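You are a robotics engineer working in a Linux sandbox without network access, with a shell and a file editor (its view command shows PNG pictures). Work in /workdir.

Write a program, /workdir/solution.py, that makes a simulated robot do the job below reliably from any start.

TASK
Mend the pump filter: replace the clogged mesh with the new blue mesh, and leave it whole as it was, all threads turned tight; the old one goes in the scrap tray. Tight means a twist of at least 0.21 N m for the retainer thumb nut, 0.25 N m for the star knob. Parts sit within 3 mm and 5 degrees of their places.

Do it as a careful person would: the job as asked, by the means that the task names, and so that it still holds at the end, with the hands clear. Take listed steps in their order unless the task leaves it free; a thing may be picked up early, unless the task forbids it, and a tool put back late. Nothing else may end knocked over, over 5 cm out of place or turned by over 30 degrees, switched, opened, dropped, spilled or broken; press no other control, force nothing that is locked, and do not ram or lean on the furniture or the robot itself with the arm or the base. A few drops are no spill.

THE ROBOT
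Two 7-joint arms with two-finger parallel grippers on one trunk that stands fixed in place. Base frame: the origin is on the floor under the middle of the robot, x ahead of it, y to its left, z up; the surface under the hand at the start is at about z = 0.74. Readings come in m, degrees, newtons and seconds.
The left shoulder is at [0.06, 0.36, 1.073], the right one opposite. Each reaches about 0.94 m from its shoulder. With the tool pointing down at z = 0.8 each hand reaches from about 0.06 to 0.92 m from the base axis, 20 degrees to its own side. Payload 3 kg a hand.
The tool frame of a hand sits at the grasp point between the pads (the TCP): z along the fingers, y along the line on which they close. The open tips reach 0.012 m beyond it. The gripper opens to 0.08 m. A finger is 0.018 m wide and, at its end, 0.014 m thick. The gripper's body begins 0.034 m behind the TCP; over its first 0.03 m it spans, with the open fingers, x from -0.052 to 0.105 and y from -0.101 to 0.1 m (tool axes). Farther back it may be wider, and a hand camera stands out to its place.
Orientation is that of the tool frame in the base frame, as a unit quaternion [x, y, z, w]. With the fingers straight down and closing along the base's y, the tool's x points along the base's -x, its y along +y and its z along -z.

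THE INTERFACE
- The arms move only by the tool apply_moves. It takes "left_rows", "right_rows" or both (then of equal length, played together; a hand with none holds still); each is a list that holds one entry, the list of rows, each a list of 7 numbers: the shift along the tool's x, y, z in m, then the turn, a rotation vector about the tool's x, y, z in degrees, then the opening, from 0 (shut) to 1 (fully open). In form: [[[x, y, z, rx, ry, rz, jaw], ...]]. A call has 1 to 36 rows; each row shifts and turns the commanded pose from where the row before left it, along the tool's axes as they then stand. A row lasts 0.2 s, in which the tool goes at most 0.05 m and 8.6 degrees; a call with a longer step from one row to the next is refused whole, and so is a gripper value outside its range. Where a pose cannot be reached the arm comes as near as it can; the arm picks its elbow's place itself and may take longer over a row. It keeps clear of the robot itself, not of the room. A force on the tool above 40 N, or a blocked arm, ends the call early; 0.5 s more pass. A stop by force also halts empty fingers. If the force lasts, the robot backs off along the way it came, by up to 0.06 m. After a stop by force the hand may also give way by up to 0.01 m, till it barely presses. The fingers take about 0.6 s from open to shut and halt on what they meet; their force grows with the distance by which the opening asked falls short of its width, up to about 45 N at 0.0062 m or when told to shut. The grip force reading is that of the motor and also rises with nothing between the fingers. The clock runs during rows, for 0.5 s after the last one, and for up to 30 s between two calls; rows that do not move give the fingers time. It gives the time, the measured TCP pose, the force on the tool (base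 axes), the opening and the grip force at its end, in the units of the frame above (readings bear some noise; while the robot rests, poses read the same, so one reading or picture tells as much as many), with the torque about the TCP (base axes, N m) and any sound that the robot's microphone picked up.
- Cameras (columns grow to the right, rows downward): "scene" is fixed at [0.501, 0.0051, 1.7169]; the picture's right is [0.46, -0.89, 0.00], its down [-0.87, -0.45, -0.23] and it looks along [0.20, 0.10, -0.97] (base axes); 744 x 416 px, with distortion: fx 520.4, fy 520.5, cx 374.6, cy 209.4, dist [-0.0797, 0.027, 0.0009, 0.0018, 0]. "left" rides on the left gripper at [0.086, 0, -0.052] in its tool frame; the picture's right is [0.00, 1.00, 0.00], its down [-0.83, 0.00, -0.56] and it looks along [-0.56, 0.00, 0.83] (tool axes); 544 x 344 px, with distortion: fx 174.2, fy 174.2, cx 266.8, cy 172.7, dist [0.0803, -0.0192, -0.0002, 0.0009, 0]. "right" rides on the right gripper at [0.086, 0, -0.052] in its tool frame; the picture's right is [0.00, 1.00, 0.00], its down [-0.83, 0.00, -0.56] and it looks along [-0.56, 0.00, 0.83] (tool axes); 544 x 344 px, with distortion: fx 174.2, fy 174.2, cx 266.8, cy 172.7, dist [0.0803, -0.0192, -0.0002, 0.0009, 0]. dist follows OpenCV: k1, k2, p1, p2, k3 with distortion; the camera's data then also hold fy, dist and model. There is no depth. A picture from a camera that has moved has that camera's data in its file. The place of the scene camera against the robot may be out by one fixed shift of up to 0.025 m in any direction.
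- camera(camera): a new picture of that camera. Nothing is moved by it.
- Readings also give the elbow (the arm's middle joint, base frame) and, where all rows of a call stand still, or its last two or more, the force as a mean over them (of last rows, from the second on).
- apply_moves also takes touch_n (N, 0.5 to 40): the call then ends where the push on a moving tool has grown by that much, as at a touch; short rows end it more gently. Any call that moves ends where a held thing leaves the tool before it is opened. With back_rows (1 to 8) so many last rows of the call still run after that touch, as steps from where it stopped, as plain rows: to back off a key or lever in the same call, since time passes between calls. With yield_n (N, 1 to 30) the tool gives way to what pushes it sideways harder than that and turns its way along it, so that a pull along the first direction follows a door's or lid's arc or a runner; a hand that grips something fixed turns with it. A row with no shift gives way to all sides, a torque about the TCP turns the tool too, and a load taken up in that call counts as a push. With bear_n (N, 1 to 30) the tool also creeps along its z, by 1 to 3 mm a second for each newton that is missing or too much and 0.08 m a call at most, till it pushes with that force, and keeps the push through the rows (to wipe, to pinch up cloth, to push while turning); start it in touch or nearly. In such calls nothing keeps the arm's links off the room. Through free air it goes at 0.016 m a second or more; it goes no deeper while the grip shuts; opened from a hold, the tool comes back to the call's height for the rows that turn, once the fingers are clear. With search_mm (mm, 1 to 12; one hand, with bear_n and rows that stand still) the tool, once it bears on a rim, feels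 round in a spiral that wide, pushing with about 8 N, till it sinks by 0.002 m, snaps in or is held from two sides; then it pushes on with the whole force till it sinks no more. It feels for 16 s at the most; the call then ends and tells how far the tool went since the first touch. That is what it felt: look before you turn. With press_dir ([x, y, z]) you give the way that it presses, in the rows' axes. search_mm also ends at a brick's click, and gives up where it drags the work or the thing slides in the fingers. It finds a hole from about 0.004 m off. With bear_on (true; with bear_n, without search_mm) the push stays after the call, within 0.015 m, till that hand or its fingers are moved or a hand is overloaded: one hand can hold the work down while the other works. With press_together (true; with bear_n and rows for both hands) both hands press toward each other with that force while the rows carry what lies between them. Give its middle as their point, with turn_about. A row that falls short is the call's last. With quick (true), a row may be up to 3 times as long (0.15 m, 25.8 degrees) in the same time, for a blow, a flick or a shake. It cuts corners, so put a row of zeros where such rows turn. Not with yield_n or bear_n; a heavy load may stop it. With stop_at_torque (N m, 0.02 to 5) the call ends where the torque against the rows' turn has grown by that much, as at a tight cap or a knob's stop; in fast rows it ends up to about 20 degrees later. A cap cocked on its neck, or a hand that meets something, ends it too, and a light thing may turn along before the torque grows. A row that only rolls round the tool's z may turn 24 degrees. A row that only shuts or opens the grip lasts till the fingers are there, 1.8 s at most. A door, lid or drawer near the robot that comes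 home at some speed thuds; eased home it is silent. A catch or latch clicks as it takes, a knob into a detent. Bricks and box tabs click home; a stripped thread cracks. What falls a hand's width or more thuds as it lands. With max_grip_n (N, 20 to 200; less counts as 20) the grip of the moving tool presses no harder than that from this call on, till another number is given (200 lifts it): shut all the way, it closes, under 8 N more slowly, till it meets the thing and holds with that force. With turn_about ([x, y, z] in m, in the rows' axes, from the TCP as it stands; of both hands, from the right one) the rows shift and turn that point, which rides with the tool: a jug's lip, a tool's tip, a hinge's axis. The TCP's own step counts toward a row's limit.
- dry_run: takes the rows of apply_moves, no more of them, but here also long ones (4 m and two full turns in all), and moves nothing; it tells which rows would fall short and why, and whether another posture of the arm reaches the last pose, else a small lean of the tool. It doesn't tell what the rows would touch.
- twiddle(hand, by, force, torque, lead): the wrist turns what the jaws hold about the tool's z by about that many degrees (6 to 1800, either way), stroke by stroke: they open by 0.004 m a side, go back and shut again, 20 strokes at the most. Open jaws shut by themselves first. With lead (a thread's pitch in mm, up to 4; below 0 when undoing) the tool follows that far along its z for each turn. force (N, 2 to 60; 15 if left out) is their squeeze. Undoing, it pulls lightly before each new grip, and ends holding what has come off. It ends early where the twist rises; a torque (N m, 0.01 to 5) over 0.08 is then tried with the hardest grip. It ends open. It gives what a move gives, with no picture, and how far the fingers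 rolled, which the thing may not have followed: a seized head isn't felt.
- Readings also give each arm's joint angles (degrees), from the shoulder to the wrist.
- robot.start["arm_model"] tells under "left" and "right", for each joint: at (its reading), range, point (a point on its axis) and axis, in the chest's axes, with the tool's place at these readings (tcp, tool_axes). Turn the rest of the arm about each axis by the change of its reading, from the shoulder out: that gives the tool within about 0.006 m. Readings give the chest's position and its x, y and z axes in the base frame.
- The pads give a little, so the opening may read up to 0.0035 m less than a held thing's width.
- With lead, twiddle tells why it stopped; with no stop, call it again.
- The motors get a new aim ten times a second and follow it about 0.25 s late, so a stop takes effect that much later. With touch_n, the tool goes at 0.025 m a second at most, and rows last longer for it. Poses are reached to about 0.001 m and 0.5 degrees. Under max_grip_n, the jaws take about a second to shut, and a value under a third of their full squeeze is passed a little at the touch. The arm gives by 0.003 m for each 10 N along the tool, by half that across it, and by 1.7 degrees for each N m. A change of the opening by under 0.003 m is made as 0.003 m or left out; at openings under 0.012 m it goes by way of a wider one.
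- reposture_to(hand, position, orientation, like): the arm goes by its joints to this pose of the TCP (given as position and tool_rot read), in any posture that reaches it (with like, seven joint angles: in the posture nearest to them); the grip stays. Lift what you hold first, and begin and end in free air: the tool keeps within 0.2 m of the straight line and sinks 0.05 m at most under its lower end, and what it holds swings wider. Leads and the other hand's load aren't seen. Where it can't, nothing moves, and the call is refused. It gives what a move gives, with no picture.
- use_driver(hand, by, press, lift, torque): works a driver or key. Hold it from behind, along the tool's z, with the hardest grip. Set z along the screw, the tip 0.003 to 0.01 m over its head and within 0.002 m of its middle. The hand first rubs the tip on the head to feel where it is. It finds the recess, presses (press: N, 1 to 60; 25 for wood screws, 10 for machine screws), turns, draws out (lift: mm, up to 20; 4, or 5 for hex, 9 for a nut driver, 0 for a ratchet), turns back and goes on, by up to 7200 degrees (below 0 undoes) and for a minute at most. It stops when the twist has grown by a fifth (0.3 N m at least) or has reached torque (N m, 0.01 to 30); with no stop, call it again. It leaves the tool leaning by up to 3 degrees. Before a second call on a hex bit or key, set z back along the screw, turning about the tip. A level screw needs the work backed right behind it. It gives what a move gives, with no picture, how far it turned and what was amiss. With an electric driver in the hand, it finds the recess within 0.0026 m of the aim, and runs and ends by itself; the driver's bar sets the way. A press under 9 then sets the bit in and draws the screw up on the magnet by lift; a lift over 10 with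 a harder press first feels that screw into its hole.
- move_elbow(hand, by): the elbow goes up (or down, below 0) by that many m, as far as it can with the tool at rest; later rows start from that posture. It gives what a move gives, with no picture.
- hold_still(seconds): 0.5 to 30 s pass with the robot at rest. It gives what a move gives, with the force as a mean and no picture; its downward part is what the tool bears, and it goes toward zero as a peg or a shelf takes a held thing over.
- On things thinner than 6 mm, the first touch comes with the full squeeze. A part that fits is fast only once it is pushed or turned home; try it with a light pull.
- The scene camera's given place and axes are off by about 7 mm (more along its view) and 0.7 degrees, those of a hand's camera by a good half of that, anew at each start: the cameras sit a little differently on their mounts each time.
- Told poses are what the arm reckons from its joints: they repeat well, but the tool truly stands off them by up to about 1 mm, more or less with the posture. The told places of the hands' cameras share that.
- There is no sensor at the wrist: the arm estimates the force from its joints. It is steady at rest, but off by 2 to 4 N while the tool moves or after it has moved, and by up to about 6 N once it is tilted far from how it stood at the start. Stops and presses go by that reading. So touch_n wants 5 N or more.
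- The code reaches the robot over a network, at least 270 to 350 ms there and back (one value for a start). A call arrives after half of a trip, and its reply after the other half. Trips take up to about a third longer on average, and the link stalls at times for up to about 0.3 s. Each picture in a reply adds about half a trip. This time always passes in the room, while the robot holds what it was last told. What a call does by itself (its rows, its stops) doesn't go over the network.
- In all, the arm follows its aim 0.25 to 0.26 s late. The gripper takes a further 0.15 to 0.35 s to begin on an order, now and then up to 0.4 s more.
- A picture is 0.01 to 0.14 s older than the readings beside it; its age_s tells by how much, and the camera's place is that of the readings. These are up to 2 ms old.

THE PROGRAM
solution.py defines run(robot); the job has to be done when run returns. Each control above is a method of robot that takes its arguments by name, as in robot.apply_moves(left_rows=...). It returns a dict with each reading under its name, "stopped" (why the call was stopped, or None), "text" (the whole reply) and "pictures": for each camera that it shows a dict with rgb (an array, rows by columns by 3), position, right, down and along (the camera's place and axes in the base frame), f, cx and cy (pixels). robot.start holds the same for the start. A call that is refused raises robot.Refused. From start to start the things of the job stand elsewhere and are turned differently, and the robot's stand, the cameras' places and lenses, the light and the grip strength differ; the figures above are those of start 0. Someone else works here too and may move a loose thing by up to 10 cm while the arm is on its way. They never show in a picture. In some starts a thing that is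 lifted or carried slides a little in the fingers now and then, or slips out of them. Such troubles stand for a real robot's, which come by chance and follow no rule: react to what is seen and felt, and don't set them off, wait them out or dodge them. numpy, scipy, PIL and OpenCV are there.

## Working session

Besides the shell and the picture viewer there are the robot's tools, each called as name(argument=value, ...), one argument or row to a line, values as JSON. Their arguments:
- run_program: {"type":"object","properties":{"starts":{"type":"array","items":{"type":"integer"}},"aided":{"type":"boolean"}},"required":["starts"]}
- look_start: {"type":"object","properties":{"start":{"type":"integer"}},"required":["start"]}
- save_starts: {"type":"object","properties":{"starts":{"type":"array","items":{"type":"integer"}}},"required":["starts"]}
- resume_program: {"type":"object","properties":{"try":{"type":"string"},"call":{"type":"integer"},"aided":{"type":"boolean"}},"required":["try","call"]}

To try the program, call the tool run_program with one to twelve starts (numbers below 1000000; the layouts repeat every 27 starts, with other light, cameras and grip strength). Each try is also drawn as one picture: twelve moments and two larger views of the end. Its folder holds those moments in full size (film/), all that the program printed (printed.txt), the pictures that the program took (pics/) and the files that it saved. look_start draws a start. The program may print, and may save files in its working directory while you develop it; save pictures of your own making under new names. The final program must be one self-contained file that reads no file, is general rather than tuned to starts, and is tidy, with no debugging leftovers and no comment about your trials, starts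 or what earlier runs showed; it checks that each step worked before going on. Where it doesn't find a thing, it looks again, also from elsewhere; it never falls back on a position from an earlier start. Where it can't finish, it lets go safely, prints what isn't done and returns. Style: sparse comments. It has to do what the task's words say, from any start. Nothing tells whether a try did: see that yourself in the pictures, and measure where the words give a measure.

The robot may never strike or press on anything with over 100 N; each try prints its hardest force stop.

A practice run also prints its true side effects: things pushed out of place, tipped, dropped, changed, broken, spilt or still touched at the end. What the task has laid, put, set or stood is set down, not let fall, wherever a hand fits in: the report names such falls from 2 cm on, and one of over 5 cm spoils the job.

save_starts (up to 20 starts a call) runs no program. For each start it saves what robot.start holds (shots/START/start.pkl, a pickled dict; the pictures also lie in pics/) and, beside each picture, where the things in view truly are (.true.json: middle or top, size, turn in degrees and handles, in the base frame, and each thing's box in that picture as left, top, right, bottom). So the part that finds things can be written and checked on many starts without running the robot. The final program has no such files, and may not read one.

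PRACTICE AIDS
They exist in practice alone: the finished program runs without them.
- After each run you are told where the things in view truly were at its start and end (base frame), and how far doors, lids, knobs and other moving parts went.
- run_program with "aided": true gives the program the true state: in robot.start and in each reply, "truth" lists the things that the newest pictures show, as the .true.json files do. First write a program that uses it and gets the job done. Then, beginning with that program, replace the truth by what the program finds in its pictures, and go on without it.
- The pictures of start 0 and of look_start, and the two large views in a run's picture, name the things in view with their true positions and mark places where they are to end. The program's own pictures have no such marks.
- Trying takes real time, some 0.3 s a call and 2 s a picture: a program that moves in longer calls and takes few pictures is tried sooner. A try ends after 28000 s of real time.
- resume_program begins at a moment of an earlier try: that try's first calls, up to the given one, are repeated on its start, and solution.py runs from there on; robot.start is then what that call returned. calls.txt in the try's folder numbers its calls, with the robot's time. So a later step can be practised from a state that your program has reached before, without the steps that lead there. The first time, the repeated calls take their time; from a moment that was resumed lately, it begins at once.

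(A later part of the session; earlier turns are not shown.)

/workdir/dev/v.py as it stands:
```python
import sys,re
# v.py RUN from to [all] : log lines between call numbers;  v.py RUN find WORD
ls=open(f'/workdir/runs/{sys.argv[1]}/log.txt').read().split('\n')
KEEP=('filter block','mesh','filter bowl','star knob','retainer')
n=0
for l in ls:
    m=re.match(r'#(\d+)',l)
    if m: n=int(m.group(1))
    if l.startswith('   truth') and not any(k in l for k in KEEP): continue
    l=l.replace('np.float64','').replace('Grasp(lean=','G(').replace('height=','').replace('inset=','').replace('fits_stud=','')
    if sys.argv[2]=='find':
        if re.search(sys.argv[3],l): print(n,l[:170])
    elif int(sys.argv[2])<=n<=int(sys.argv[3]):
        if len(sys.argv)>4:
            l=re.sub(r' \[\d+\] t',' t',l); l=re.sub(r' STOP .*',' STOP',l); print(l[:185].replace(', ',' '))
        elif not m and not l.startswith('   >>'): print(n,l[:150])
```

```bash
cd /workdir && n=$(python3 dev/v.py 014_start14 find 'left the tool' | head -1 | cut -d' ' -f1); python3 dev/v.py 014_start14 $((n-2)) $((n+14)) a | grep -v 'picture' | cut -c1-200; grep 'truth filter bowl' runs/014_start14/log.txt | tail -3
```

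```text
#210 t 469.3 1 rows r max_grip_n=45 p [0.7277 -0.0635 0.8632] tilt 0.3 F [1.6 -0.3 1.0] Tz 0.04 w 0.0502 g 34.6 q [-21 56 -94] 
#211 t 475.5 27 rows r touch_n=13 p [0.7279 -0.0641 0.9955] tilt 0.3 F [2.1 -0.6 -2.5] Tz -0.02 w 0.0493 g 35.1 q [-17 69 -96] 
draw up 0.1326498559094751 False rose 132.7 [2.1 -0.6 -2.5]
#212 t 476.9 22 rows r  p [0.725 -0.1397 0.9824] tilt 0.3 F [2.3 -0.9 0.1] Tz -0.11 w 0.0226 g 0.1 q [-15 63 -97] STOP
   >> stopped in row 4 (right hand): the held thing left the tool; the commanded pose is now the measured one
@ MISHAP bowl the bowl slipped out of the fingers
#213 t 478.5 1 rows r  p [0.7248 -0.1395 0.9829] tilt 0.3 F [2.0 -1.7 0.3] Tz -0.05 w 0.0461 g 0.0 q [-15 63 -97] 
search bowl []
#214 t 480.9 4 rows r  p [0.7251 -0.1402 0.9497] tilt 0.2 F [1.1 -1.3 0.5] Tz 0.13 w 0.0461 g 0.0 q [-15 59 -87] 
   truth mesh retainer [0.728 -0.063 0.85] yaw -66.0 tilt 0
   truth filter bowl [0.664 -0.26 0.77] yaw 151.0 tilt 95
   truth retainer thumb nut [0.728 -0.063 0.862] yaw -66.0 tilt 0
   truth clogged mesh [0.728 -0.063 0.816] yaw -66.0 tilt 0
#216 t 483.8 7 rows r  p [0.7249 -0.1399 0.9498] tilt 0.3 F [1.6 -0.3 0.4] Tz -0.1 w 0.0461 g 0.0 q [-4 58 -2] 
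search bowl [([0.768 0.134 0.77] 0 (0.66)) ([0.771 0.133 0.77] 0 (0.65)) ([0.513 -0.149 0.79] -1 (0.57)) ([0.953 -0.193 0.766] 0 (0.56))]
#218 t 492.4 9 rows r  p [0.7496 0.121 0.8779] tilt 12.1 F [1.2 -0.7 1.3] Tz -0.02 w 0.0461 g 0.1 q [-10 58 -2] 
examine bowl [0.7608 0.1439 0.7703] [ 0.111  -0.9938  0.    ] scores [0.39 0.68 0.65 0.49]
#220 t 495.9 6 rows r  p [0.7423 0.13 0.8775] tilt 12.1 F [0.7 -0.6 0.5] Tz -0.15 w 0.0461 g 0.0 q [-22 58 -88] 
examine bowl [0.7618 0.1433 0.7699] [ 0.1149 -0.9934  0.    ] scores [0.56 0.56 0.56 0.43]
#222 t 499.7 6 rows r  p [0.7432 0.1306 0.8775] tilt 12.2 F [1.1 -0.3 0.1] Tz 0.02 w 0.0461 g 0.0 q [-32 60 -176] 
examine bowl [0.7625 0.1438 0.7699] [-0.1073  0.9942  0.    ] scores [0.42 0.43 0.42 0.36]
#224 t 506.4 12 rows r  p [0.5127 -0.1479 0.8994] tilt 0.4 F [2.1 -1.6 0.2] Tz -0.03 w 0.0461 g 0.0 q [-14 36 -175] 
examine bowl [ 0.4865 -0.1587  0.7662] [0.0013 1.     0.    ] scores [0.3  0.57 0.57 0.47]
#226 t 511.0 8 rows r  p [0.4862 -0.1588 0.8752] tilt 0.2 F [2.6 -1.7 0.1] Tz -0.04 w 0.0461 g 0.1 q [-10 30 -88] 
   truth filter bowl [0.729, -0.063, 0.83] yaw -66.0 tilt 0
   truth filter bowl [0.728, -0.063, 0.83] yaw -66.0 tilt 0
   truth filter bowl [0.664, -0.26, 0.77] yaw 151.0 tilt 95
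```

```bash
cd /workdir; wc -l src/*.py; ls runs | tail -20
```

```text
  126 src/a_base.py
  227 src/b_vision.py
  173 src/c_parts.py
  165 src/d_arm.py
  210 src/e_scene.py
  484 src/f_job.py
 1385 total
012_start0
012_start2
012_start21
012_start7
013_start0
013_start10
013_start12
013_start16
013_start18
013_start21
013_start24
013_start26
013_start3
013_start6
013_start7
013_start8
014_start14
014_start2
014_start21
014_start8
```

```bash
cd /workdir; cat src/a_base.py src/b_vision.py
```

```text
"""Mend the pump filter: strip its stud, swap the mesh, build it up again and tighten the threads.

Lengths are in metres and angles in degrees. A pose is a 4 x 4 matrix in the base frame. A part's
frame lies at its middle, with z along its axis towards its top.
"""
from contextlib import suppress
from dataclasses import dataclass
from itertools import chain

import cv2
import numpy as np
from scipy.spatial.transform import Rotation

TABLE = 0.74
BOARD_TOP = TABLE + 0.008
PLATE_TOP = TABLE + 0.008
BODY_TOP = TABLE + 0.041
STUD_TOP = TABLE + 0.154
TRAY_FLOOR = TABLE + 0.004
TRAY_RIM = TABLE + 0.025
PLATE, BODY, BOARD, TRAY = (0.0803, 0.0553), (0.0417, 0.0337), (0.13, 0.14), (0.075, 0.055)  # half sizes
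UP = np.array([0.0, 0.0, 1.0])
DOWN = np.diag([-1.0, 1.0, -1.0])


class Mishap(Exception):
    """A step went wrong in a way that a fresh look may mend."""


class Slip(Mishap):
    """A part has left the fingers."""


@dataclass(frozen=True)
class Part:
    name: str
    colour: str
    radius: float
    bore: float   # radius of the hole in its top
    length: float
    side: float   # length at the full radius, from the top; the rest is a hub
    foot: float   # height of its underside in the built filter
    two_ended: bool = False
    pitch: float = 0.0

    @property
    def seat(self):
        return self.foot + self.length / 2


KNOB = Part("star knob", "dark", 0.0205, 0.0027, 0.019, 0.0123, TABLE + 0.140, pitch=0.001)
BOWL = Part("bowl", "pale", 0.0262, 0.0029, 0.099, 0.099, BODY_TOP)
NUT = Part("thumb nut", "brass", 0.0136, 0.0036, 0.014, 0.0096, TABLE + 0.115, pitch=0.00125)
RETAINER = Part("retainer", "pale", 0.0162, 0.0038, 0.010, 0.010, TABLE + 0.105, two_ended=True)
OLD_MESH = Part("clogged mesh", "rust", 0.014, 0.0085, 0.058, 0.058, TABLE + 0.047, two_ended=True)
NEW_MESH = Part("blue mesh", "blue", 0.014, 0.0085, 0.058, 0.058, TABLE + 0.047, two_ended=True)


def turns(vectors):
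    return Rotation.from_rotvec(vectors, degrees=True).as_matrix()


def turn(*vector):
    return turns(vector)


def turn_vector(matrix):
    return Rotation.from_matrix(matrix).as_rotvec(degrees=True)


def pose(position=(0, 0, 0), rotation=np.eye(3)):
    """One pose, or a stack of them."""
    matrix = np.tile(np.eye(4), np.broadcast_shapes(np.shape(position)[:-1], rotation.shape[:-2]) + (1, 1))
    matrix[..., :3, :3], matrix[..., :3, 3] = rotation, position
    return matrix


def flat(x, y, z=0.0, yaw=0.0):
    return pose((x, y, z), turn(0, 0, yaw))


def shifted(frame, x=0.0, y=0.0, z=0.0):
    return pose((x, y, z)) @ frame


def apply(frames, points):
    return points @ np.swapaxes(frames[..., :3, :3], -1, -2) + frames[..., None, :3, 3]


def grid(*axes):
    return np.stack(np.meshgrid(*axes, indexing="ij"), -1).reshape(-1, len(axes))


def span(half, step):
    count = int(round(half / step))
    return np.arange(-count, count + 1) * step


def circle(radius, z, count=24):
    angle = np.arange(count) * 2 * np.pi / count
    return np.stack([radius * np.cos(angle), radius * np.sin(angle), np.full(count, z)], -1)


def drum(radius, low, high):
    return np.vstack([circle(radius, low), circle(radius, high)])


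def box(half, low, high):
    return grid((-half[0], half[0]), (-half[1], half[1]), (low, high))


def unit(vectors):
    return vectors / (np.linalg.norm(vectors, axis=-1, keepdims=True) + 1e-12)


def angle_between(a, b):
    return np.degrees(np.arctan2(np.linalg.norm(np.cross(a, b), axis=-1), a @ b))


def bearing(vector):
    return np.degrees(np.arctan2(vector[..., 1], vector[..., 0]))


def distance(a, b):
    """Distance between two poses, seen from above."""
    return np.linalg.norm(a[..., :2, 3] - b[..., :2, 3], axis=-1)


# ---------------------------------------------------------------- pictures

PLATE_CONTRAST = np.array([-1.2, -0.2, 0.8])  # weights of log red, green and blue


def ramp(value, middle, width):
    return np.clip((value - middle) / width, -1, 1)


class View:
    """A hand camera's picture, with colour and edge maps and the camera's corrected pose."""

    def __init__(self, picture, hand, opening, mount):
        self.hand = hand
        self.told = pose(picture["position"], np.array([picture[k] for k in ("right", "down", "along")]).T)
        self.focal = np.array([picture["f"], picture.get("fy", picture["f"])])
        self.centre = np.array([picture["cx"], picture["cy"]])
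        self.lens = np.asarray(picture.get("dist", np.zeros(5)))
        self.mount(mount)

        self.log = np.log(cv2.GaussianBlur(picture["rgb"].astype(np.float32), (0, 0), 0.8) + 25)
        red, green, blue = cv2.split(self.log)
        light = self.log.mean(2)
        greenish = (red < green) & (abs(blue - red) < 0.2) & (light > 4.4)
        light = light - np.median(light[greenish] if greenish.sum() > 2000 else light)
        plain = ramp(abs(blue - red), 0.27, -0.1)
        dx, dy = (cv2.Sobel(self.log, -1, *order, scale=1 / 8) for order in ((1, 0), (0, 1)))
        xx, xy, yy = (dx * dx).sum(2), (dx * dy).sum(2), (dy * dy).sum(2)
        self.direction = ((xx - yy) + 2j * xy) / (xx + yy + 0.04 ** 2)
        spot = cv2.morphologyEx(light, cv2.MORPH_BLACKHAT, np.ones((13, 13), np.uint8))
        self.colour = {
            "blue": ramp(blue - red, 0.27, 0.12),
            "tan": np.minimum(ramp(red - blue, 0.24, 0.1), ramp(red - green, 0.04, 0.05)),
            "brass": np.minimum(ramp(red - blue, 0.22, 0.1), ramp(red - green, 0.33, -0.08)),
            "rust": ramp(red - green, 0.28, 0.1),
            "dark": np.minimum(ramp(light, 0.0, -0.25), plain),
            "glossy": np.minimum(np.maximum(ramp(light, 0.0, -0.25), 0.3), plain),
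            "pale": np.minimum(ramp(light, -0.05, 0.2), plain),
            "metal": ramp(blue - red, 0.25, -0.1) * 0.5,
            "hole": cv2.dilate(np.maximum(ramp(spot, 0.3, 0.15), ramp(light, -0.7, -0.25)), None),
            "edge": cv2.dilate(ramp(np.sqrt(xx + yy), 0.05, 0.03), None),
            "table": np.minimum.reduce([ramp(red - green, 0.01, -0.03), ramp(abs(light + 0.15), 0.45, -0.1),
                                        ramp(abs(blue - red), 0.22, -0.1)]),
        }

        self.clear = np.zeros(light.shape, np.uint8)
        self.clear[3:-3, 3:-3] = 1
        self.hide(apply(hand, grid((0.018, -0.02), span(0.1, 0.02), (-0.034, -0.05))))
        for side in (-1, 1):
            for inner, outer, front, back in ((0.0, 0.014, 0.012, -0.011), (0.009, 0.03, -0.004, -0.034)):
                across = side * (opening / 2 + np.array([inner, outer]))
                self.hide(apply(hand, grid((-0.009, 0.009), across, (front, back))), margin=2)

    def mount(self, error):
        self.error = error
        self.frame = self.told @ pose(error[:3], turn(*error[3:6]))

    def project(self, points):
        local = (points - self.frame[:3, 3]) @ self.frame[:3, :3]
        depth = np.maximum(local[..., 2], 1e-4)
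        x, y = local[..., 0] / depth, local[..., 1] / depth
        k1, k2, p1, p2, k3 = self.lens
        r2 = np.minimum(x * x + y * y, 3.6)
        gain = 1 + r2 * (k1 + r2 * (k2 + r2 * k3)) + 2 * (p1 * y + p2 * x)
        return np.stack([x * gain + p2 * r2, y * gain + p1 * r2], -1).clip(-20, 20) * self.focal + self.centre

    def hide(self, points, margin=3, mask=None):
        """Mask the outline of a convex solid."""
        mask = self.clear if mask is None else mask
        hull = cv2.convexHull(self.project(points).round().astype(np.int32))
        cv2.fillConvexPoly(mask, hull, 0)
        cv2.polylines(mask, [hull], True, 0, 2 * margin - 1)
        return mask

    def read(self, image, pixels):
        index = pixels.round().astype(int)
        return image[index[..., 1].clip(0, len(image) - 1), index[..., 0].clip(0, image.shape[1] - 1)]

    def trace(self, points, tangents):
        """Pixels and unit normals of contour points."""
        pixels = self.project(points)
        along = self.project(points + 1e-4 * tangents) - pixels
        return pixels, unit(along[..., ::-1] * (1, -1))

    def snap(self, pixels, normals, reach, channel):
        """Offset along each normal to the strongest edge near by, and the edge's strength."""
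        steps = span(reach + 1, 0.5)
        line = (pixels[:, None] + steps[:, None] * normals[:, None]).astype(np.float32)
        profile = cv2.remap(self.log, line[..., 0], line[..., 1], cv2.INTER_CUBIC)
        slope = profile[:, 2:] - profile[:, :-2]
        strength = np.linalg.norm(slope, axis=2) if channel is None else abs(slope @ channel)
        steps = steps[1:-1]
        peak = (strength[:, 1:-1] >= strength[:, :-2]) & (strength[:, 1:-1] > strength[:, 2:])
        worth = peak * strength[:, 1:-1] * np.exp(-0.5 * (steps[1:-1] / reach) ** 2)
        rows, best = np.arange(len(pixels)), worth.argmax(1) + 1
        before, at, after = (strength[rows, best + k] for k in (-1, 0, 1))
        fine = 0.25 * (after - before) / np.maximum(2 * at - before - after, 1e-6)
        return steps[best] + fine.clip(-0.5, 0.5), at * peak[rows, best - 1]


def fit_edges(views, contours, start, spread, reaches, channel=None):
    """Fit parameters so that contours(parameters, view) lie on edges in the pictures.

    contours gives pixels, normals and a weight for each point; spread is the uncertainty of start.
    Returns the parameters and the share of the visible contour that lies on an edge.
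    """
    start, spread = np.asarray(start, float), np.asarray(spread, float)
    state, share = np.zeros(len(start)), 0.0

    def measure(trial):
        found = [contours(start + trial * spread, view) for view in views]
        return [np.concatenate(column) for column in zip(*found)], found

    for reach in reaches:
        (pixels, normals, weights), found = measure(state)
        snapped = [view.snap(f[0], f[1], reach, channel) for view, f in zip(views, found)]
        offsets, strengths = (np.concatenate(column) for column in zip(*snapped))
        trust = weights * strengths ** 2 / (strengths ** 2 + 0.03 ** 2)
        slopes = np.array([((measure(state + 0.01 * axis)[0][0] - pixels) * normals).sum(1) / 0.01
                           for axis in np.eye(len(start))]).T
        step = np.zeros(len(start))
        for _ in range(4):
            weighted = slopes.T * (trust / (1 + ((offsets - slopes @ step) / (0.3 * reach)) ** 2))
            step = np.linalg.solve(weighted @ slopes + np.eye(len(start)), weighted @ offsets - state)
        state = state + step
        on_edge = (abs(offsets - slopes @ step) < 0.8) & (strengths > 0.02)
        share = (weights * on_edge).sum() / max(weights.sum(), 20)
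    return start + state * spread, share


def find_pattern(views, height, fields, yaws, farthest):
    """Best place and score of a flat pattern of fields (colour, half sizes, shift in x, weight).

    Each field leaves out what the fields before it cover.
    """
    cell = 0.004
    xs, ys = np.arange(0.3, 1.25, cell), np.arange(-0.9, 0.9, cell)
    pixels = [view.project(grid(xs, ys, (height,))) for view in views]
    clear = np.array([view.read(view.clear, p) for view, p in zip(views, pixels)], np.float32)
    clear /= np.maximum(clear.sum(0), 1)
    images = [(clear * [view.read(view.colour[field[0]], p) for view, p in zip(views, pixels)]).sum(0)
              for field in fields]
    side = span(max(np.hypot(half[0] + shift, half[1]) for _, half, shift, _ in fields), cell)
    best = (None, -np.inf)
    for yaw in yaws:
        local = grid(side, side) @ turn(0, 0, yaw)[:2, :2]
        score, taken = 0.0, np.zeros(len(local), bool)
        for image, (_, half, shift, weight) in zip(images, fields):
            inside = (abs(local - (shift, 0)) < half).all(1) & ~taken
            taken |= inside
            if weight:
                kernel = (inside * weight / inside.sum()).reshape(len(side), -1)
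                score += cv2.filter2D(image.reshape(len(xs), -1), -1, kernel, borderType=cv2.BORDER_CONSTANT)
        i, j = np.unravel_index(score[xs < farthest].argmax(), score.shape)
        if score[i, j] > best[1]:
            best = (flat(xs[i], ys[j], 0, yaw), score[i, j])
    return best


def find_fixture(views, name):
    """Place of the block, board or tray: a rectangle of its colour with table all round, or None."""
    colour, height, half, hollow, border, farthest = {
        "block": ("blue", PLATE_TOP, PLATE, (0.05, 0.036), 0.016, 0.93),
        "board": ("tan", BOARD_TOP, BOARD, (0.1, 0.11), 0.02, 1.05),
        "tray": ("tan", (TABLE + TRAY_RIM) / 2, TRAY, (0.04, 0.02), 0.035, 1.05),
    }[name]
    fields = [(colour, hollow, 0, 0), (colour, half, 0, 0.5), ("table", np.add(half, border), 0, 0.5)]
    place, score = find_pattern(views, height, fields, range(-90, 90, 3), farthest)
    LOG("fixture", name, place[:2, 3], round(bearing(place[:3, 0])), "%.2f" % score)  #DBG
    return place if score > 0.25 else None


# ---------------------------------------------------------------- the filter block

def block_contours(block, view, swell, masks, mark):
    """The outline of the blue plate, the rim of the bright body and the mark: a circle on the stud."""
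    eye = apply(np.linalg.inv(block), view.frame[None, :3, 3])[0]
    points, tangents, kinds = [], [], []
    for kind, (half, z) in enumerate(((PLATE, PLATE_TOP), (BODY, BODY_TOP - 0.002))):
        for normal in np.array([(1, 0, 0), (0, 1, 0), (-1, 0, 0), (0, -1, 0)]):
            tangent = np.cross(UP, normal)
            out, along = abs(normal[:2]) @ half, abs(tangent[:2]) @ half
            steps = span(along - 0.006, 0.004)
            drop = swell[2] if kind == 0 and eye @ normal > out else 0.0
            points.append(normal * (out + swell[kind]) + steps[:, None] * tangent + (z - drop) * UP)
            tangents += [tangent] * len(steps)
            kinds += [kind] * len(steps)
    if mark:
        points.append(circle(mark[0] + swell[3], mark[1], 48))
        tangents += list(np.cross(UP, circle(1, 0, 48)))
        kinds += [2] * 48
    pixels, normals = view.trace(apply(block, np.vstack(points)), np.array(tangents) @ block[:3, :3].T)
    return pixels, normals, np.choose(kinds, [view.read(mask, pixels) for mask in masks]).astype(float)


def block_masks(block, view, column):
    body = view.hide(apply(block, drum(column, BODY_TOP, STUD_TOP + 0.005)), mask=view.clear.copy())
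    plate = view.hide(apply(block, box(BODY, PLATE_TOP, BODY_TOP)), mask=body.copy())
    view.hide(apply(block, box((0.076, 0.011), PLATE_TOP + 0.008, BODY_TOP - 0.006)), mask=plate)
    for side in (-1, 1):
        view.hide(apply(block, box((0.008, 0.011), BODY_TOP - 0.02, BODY_TOP) + (side * 0.049, 0, 0)), mask=body)
    return plate, body, view.clear


def fit_block(views, block, column, spread=0.004, mount=None, mark=None):
    """Refine the block's pose and, if one is given, the camera's mount error.

    column is the radius of what stands on the stud. Returns the pose, its score and the mount error.
    """
    size = 7 if mount is None else 13
    values = np.r_[block[:2, 3], bearing(block[:3, 0]), 0, 0, 0.003, 0, np.zeros(6) if mount is None else mount][:size]
    spreads = np.r_[spread, spread, spread * 700, 0.0005, 0.0005, 0.003, 0.0005, [0.004] * 3, [0.5] * 3][:size]

    def contours(trial, view):
        if mount is not None:
            view.mount(trial[7:])
        return block_contours(flat(*trial[:2], 0, trial[2]), view, trial[3:7], masks[view], mark)

    for reaches in ((7, 5, 4), (3, 2, 1.5)):
        masks = {view: block_masks(block, view, column) for view in views}
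        values, share = fit_edges(views, contours, values, spreads, reaches, PLATE_CONTRAST)
        block = flat(*values[:2], 0, values[2])
        for view in views:
            contours(values, view)
    return block, share, values[7:]
```

```bash
cd /workdir; cat src/c_parts.py
```

```text
# ---------------------------------------------------------------- the loose parts

LOBE_DEPTH, HUB_RADIUS, MOUTH_RADIUS, RING_WIDTH = 0.0045, 0.009, 0.022, 0.0055


def rings(part):
    """Circular edges as (radius, z, end that it lies on, whether the side shows it too)."""
    r, top = part.radius, part.length / 2
    found = [(r, top, 1, True), (part.bore, top, 1, False), (r, top - part.side, -1, True),
             (MOUTH_RADIUS if part is BOWL else part.bore, -top, -1, False)]
    if part is KNOB:
        found.append((HUB_RADIUS, -top, -1, False))
    if part is NEW_MESH:
        found += [(r, end * (top - RING_WIDTH), 0, True) for end in (-1, 1)]
    return found


def eye_in(frames, view):
    return np.einsum("mi,mij->mj", view.frame[:3, 3] - frames[:, :3, 3], frames[:, :3, :3])


def on_side(eye, radius, heights, angles):
    """Points on a cylinder, at angles from the line that faces the eye."""
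    angles = np.arctan2(eye[:, 1], eye[:, 0])[:, None] + angles + np.zeros_like(heights)
    return np.stack([radius * np.cos(angles), radius * np.sin(angles), heights + 0 * angles], -1)


def part_contours(part, frames, view):
    """Pixels, normals and weights of a part's edges for a stack of poses."""
    eye = eye_in(frames, view)
    points, tangents, weights = [], [], []
    for radius, z, end, sided in rings(part):
        ring = circle(radius, z, 36 if radius > 0.01 else 18)
        if part is KNOB and sided:
            ring[:, :2] *= 1 - LOBE_DEPTH / radius * np.sin(np.arange(36) * np.pi / 6)[:, None] ** 2
        tangent = (np.roll(ring, -1, 0) - np.roll(ring, 1, 0)) / radius
        sight = unit(eye[:, None] - ring)
        by_side = ((sight * np.cross(tangent, UP)).sum(-1) > 0) & ((sight[..., :2] * ring[:, :2]).sum(-1) > 0)
        points.append(ring + 0 * sight)
        tangents.append(tangent + 0 * sight)
        weights.append((end * sight[..., 2] > 0.12) | (sided & by_side))
    if part is not KNOB:
        away = np.hypot(eye[:, 0], eye[:, 1])[:, None]
        heights = span(part.side / 2 - 0.003, 0.003) + (part.length - part.side) / 2
        for side in (-1, 1):
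            points.append(on_side(eye, part.radius, heights, side * np.arccos(np.minimum(part.radius / away, 1))))
            tangents.append(UP + 0 * points[-1])
            weights.append(away + 0 * heights > 1.5 * part.radius)
    points, tangents, weights = (np.concatenate(column, 1) for column in (points, tangents, weights))
    pixels, normals = view.trace(apply(frames, points), tangents @ np.swapaxes(frames[:, :3, :3], 1, 2))
    return pixels, normals, (weights * view.read(view.clear, pixels)).astype(float)


def colour_score(part, frames, views):
    """How well the colours on a part agree with each pose, from -1 to 1."""
    top, total, weight = part.length / 2, 0.0, 0.0
    wide = part.radius - (LOBE_DEPTH if part is KNOB else 0)
    all_round = np.arange(8) * np.pi / 4
    angles, heights = grid((-0.7, 0, 0.7), (-1, 1)).T
    for view in views:
        eye = eye_in(frames, view)
        end = np.sign(eye[:, 2:])
        end_on = (abs(eye[:, 2:]) - top) / np.linalg.norm(eye, axis=1, keepdims=True) > 0.3
        side_on = np.hypot(eye[:, :1], eye[:, 1:2]) > 0.4 * abs(eye[:, 2:])
        mouth = (end < 0) & (part is BOWL)
        face = on_side(eye, (wide + part.bore) / 2, end * top, all_round)
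        side = on_side(eye, wide, top - part.side * (0.5 + 0.22 * heights), angles)
        patches = [
            (face, "glossy" if part is KNOB else part.colour, 1.0 * end_on * ~mouth),
            (on_side(eye, 0.3 * part.bore, end * top, all_round[::2]), "hole", 1.0 * end_on),
            (side, {NEW_MESH: "dark", BOWL: "metal"}.get(part, part.colour), min(top * 40, 1.2) * side_on),
            (on_side(eye, part.radius, np.cos(all_round).round() * -end * top, all_round), "edge", 0.8 * end ** 2),
        ]
        if part is NEW_MESH:
            patches.append((on_side(eye, wide, heights * (top - RING_WIDTH / 2), angles), "blue", 1.3 * side_on))
        for points, colour, weights in patches:
            pixels = view.project(apply(frames, points))
            weights = weights * view.read(view.clear, pixels)
            total += (weights * view.read(view.colour[colour], pixels)).sum(1)
            weight += weights.sum(1)
    return total / np.maximum(weight, 14)


def edge_score(part, frames, views):
    total, weight = 0.0, 0.0
    for view in views:
        pixels, normals, weights = part_contours(part, frames, view)
        wanted = (normals[..., 0] - 1j * normals[..., 1]) ** 2
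        total += (weights * (view.read(view.direction, pixels) * wanted).real).sum(1)
        weight += weights.sum(1)
    return total / np.maximum(weight, 40)


def nudged(frame, steps):
    """The pose shifted and turned about its own origin, along the base's axes, for each of steps."""
    steps = np.atleast_2d(steps)
    return pose(frame[:3, 3] + steps[:, :3], turns(steps[:, 3:]) @ frame[:3, :3])


def around(frame, reach, swing=0):
    """Poses near one that rests on something, shifted and turned on that surface."""
    return nudged(frame, grid(span(reach, 0.0015), span(reach, 0.0015), [0], [0], [0], span(swing, 3)))


def rank(part, options, views, count):
    """The poses that agree best by colour, and how well they agree by colour and edges."""
    colours = colour_score(part, options, views)
    kept = np.argsort(-colours)[:count]
    options, colours = options[kept], colours[kept]
    if part is KNOB:
        options = np.vstack([options @ flat(0, 0, 0, spin) for spin in range(0, 60, 12)])
        colours = np.tile(colours, 5)
    return options, edge_score(part, options, views) + 0.5 * colours


def fit_part(part, options, views, spread, axes=np.eye(3)):
    """The best of a stack of poses, refined, and its score. spread holds shifts and turns along axes."""
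    options, scores = rank(part, options, views, 300)
    frame = options[scores.argmax()]

    def placed(values):
        return nudged(frame, np.r_[axes @ values[:3], axes @ values[3:6]]) @ flat(0, 0, 0, values[6])

    def contours(values, view):
        return [column[0] for column in part_contours(part, placed(values), view)]

    values, share = fit_edges(views, contours, np.zeros(7), np.r_[spread, 10 * (part is KNOB)], (2.5, 2, 1.5, 1.5))
    frames = placed(values)
    return frames[0], (share + edge_score(part, frames, views)[0] + colour_score(part, frames, views)[0]) / 3


def lies(frame):
    return abs(frame[..., 2, 2]) < 0.7


def fit_resting(part, frame, views, reach):
    swing = 9 * lies(frame)
    return fit_part(part, around(frame, reach, swing), views, (0.003, 0.003, 0.0003, 0, 0, swing))


def attitudes(part, headings):
    """The ways in which a part can rest at the origin: upright, lying along each heading, upside down."""
    found = [flat(0, 0, part.length / 2)]
    found += [pose(part.radius * UP, turn(0, 0, heading) @ turn(0, 90, 0)) for heading in headings]
    return found + [pose(part.length / 2 * UP, DOWN)] * (not part.two_ended)


def search_part(part, views, floor):
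    """Likely poses of a part that rests on one of the floor's points, with their scores, best first."""
    near = np.zeros(len(floor), bool)
    for view in views:
        marked = (view.colour[part.colour] > 0) & (view.colour["edge"] > 0) if part is not BOWL else view.colour["edge"] > 0
        gaps = cv2.distanceTransform(1 - (marked * view.clear), cv2.DIST_L2, 3)
        pixels = view.project(floor + part.radius * UP)
        away = np.linalg.norm(floor - view.frame[:3, 3], axis=1)
        near |= ((view.read(gaps, pixels) * away / view.focal[0] < part.radius + part.length / 3)
                 & (view.read(view.clear, pixels) > 0) & (away < 0.45))
    if not near.any():
        return []
    best = []
    for attitude in attitudes(part, range(0, 180 if part.two_ended else 360, 15 if part.length > 0.03 else 30)):
        frames, scores = rank(part, pose(floor[near]) @ attitude, views, 150 if lies(attitude) else 500)
        for _ in range(4):
            best.append((scores.max() - 0.1 * lies(attitude), frames[scores.argmax()]))
            scores[distance(frames, best[-1][1]) < part.radius] = -1
    found = []
    for _, frame in sorted(best, key=lambda item: -item[0]):
        if len(found) < 8 and not any(distance(frame, other) < part.radius and frame[:3, 2] @ other[:3, 2] > 0.8
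                                      for other, _ in found):
            found.append(fit_resting(part, frame, views, 0.003))
    return sorted(found, key=lambda item: -item[1])
```

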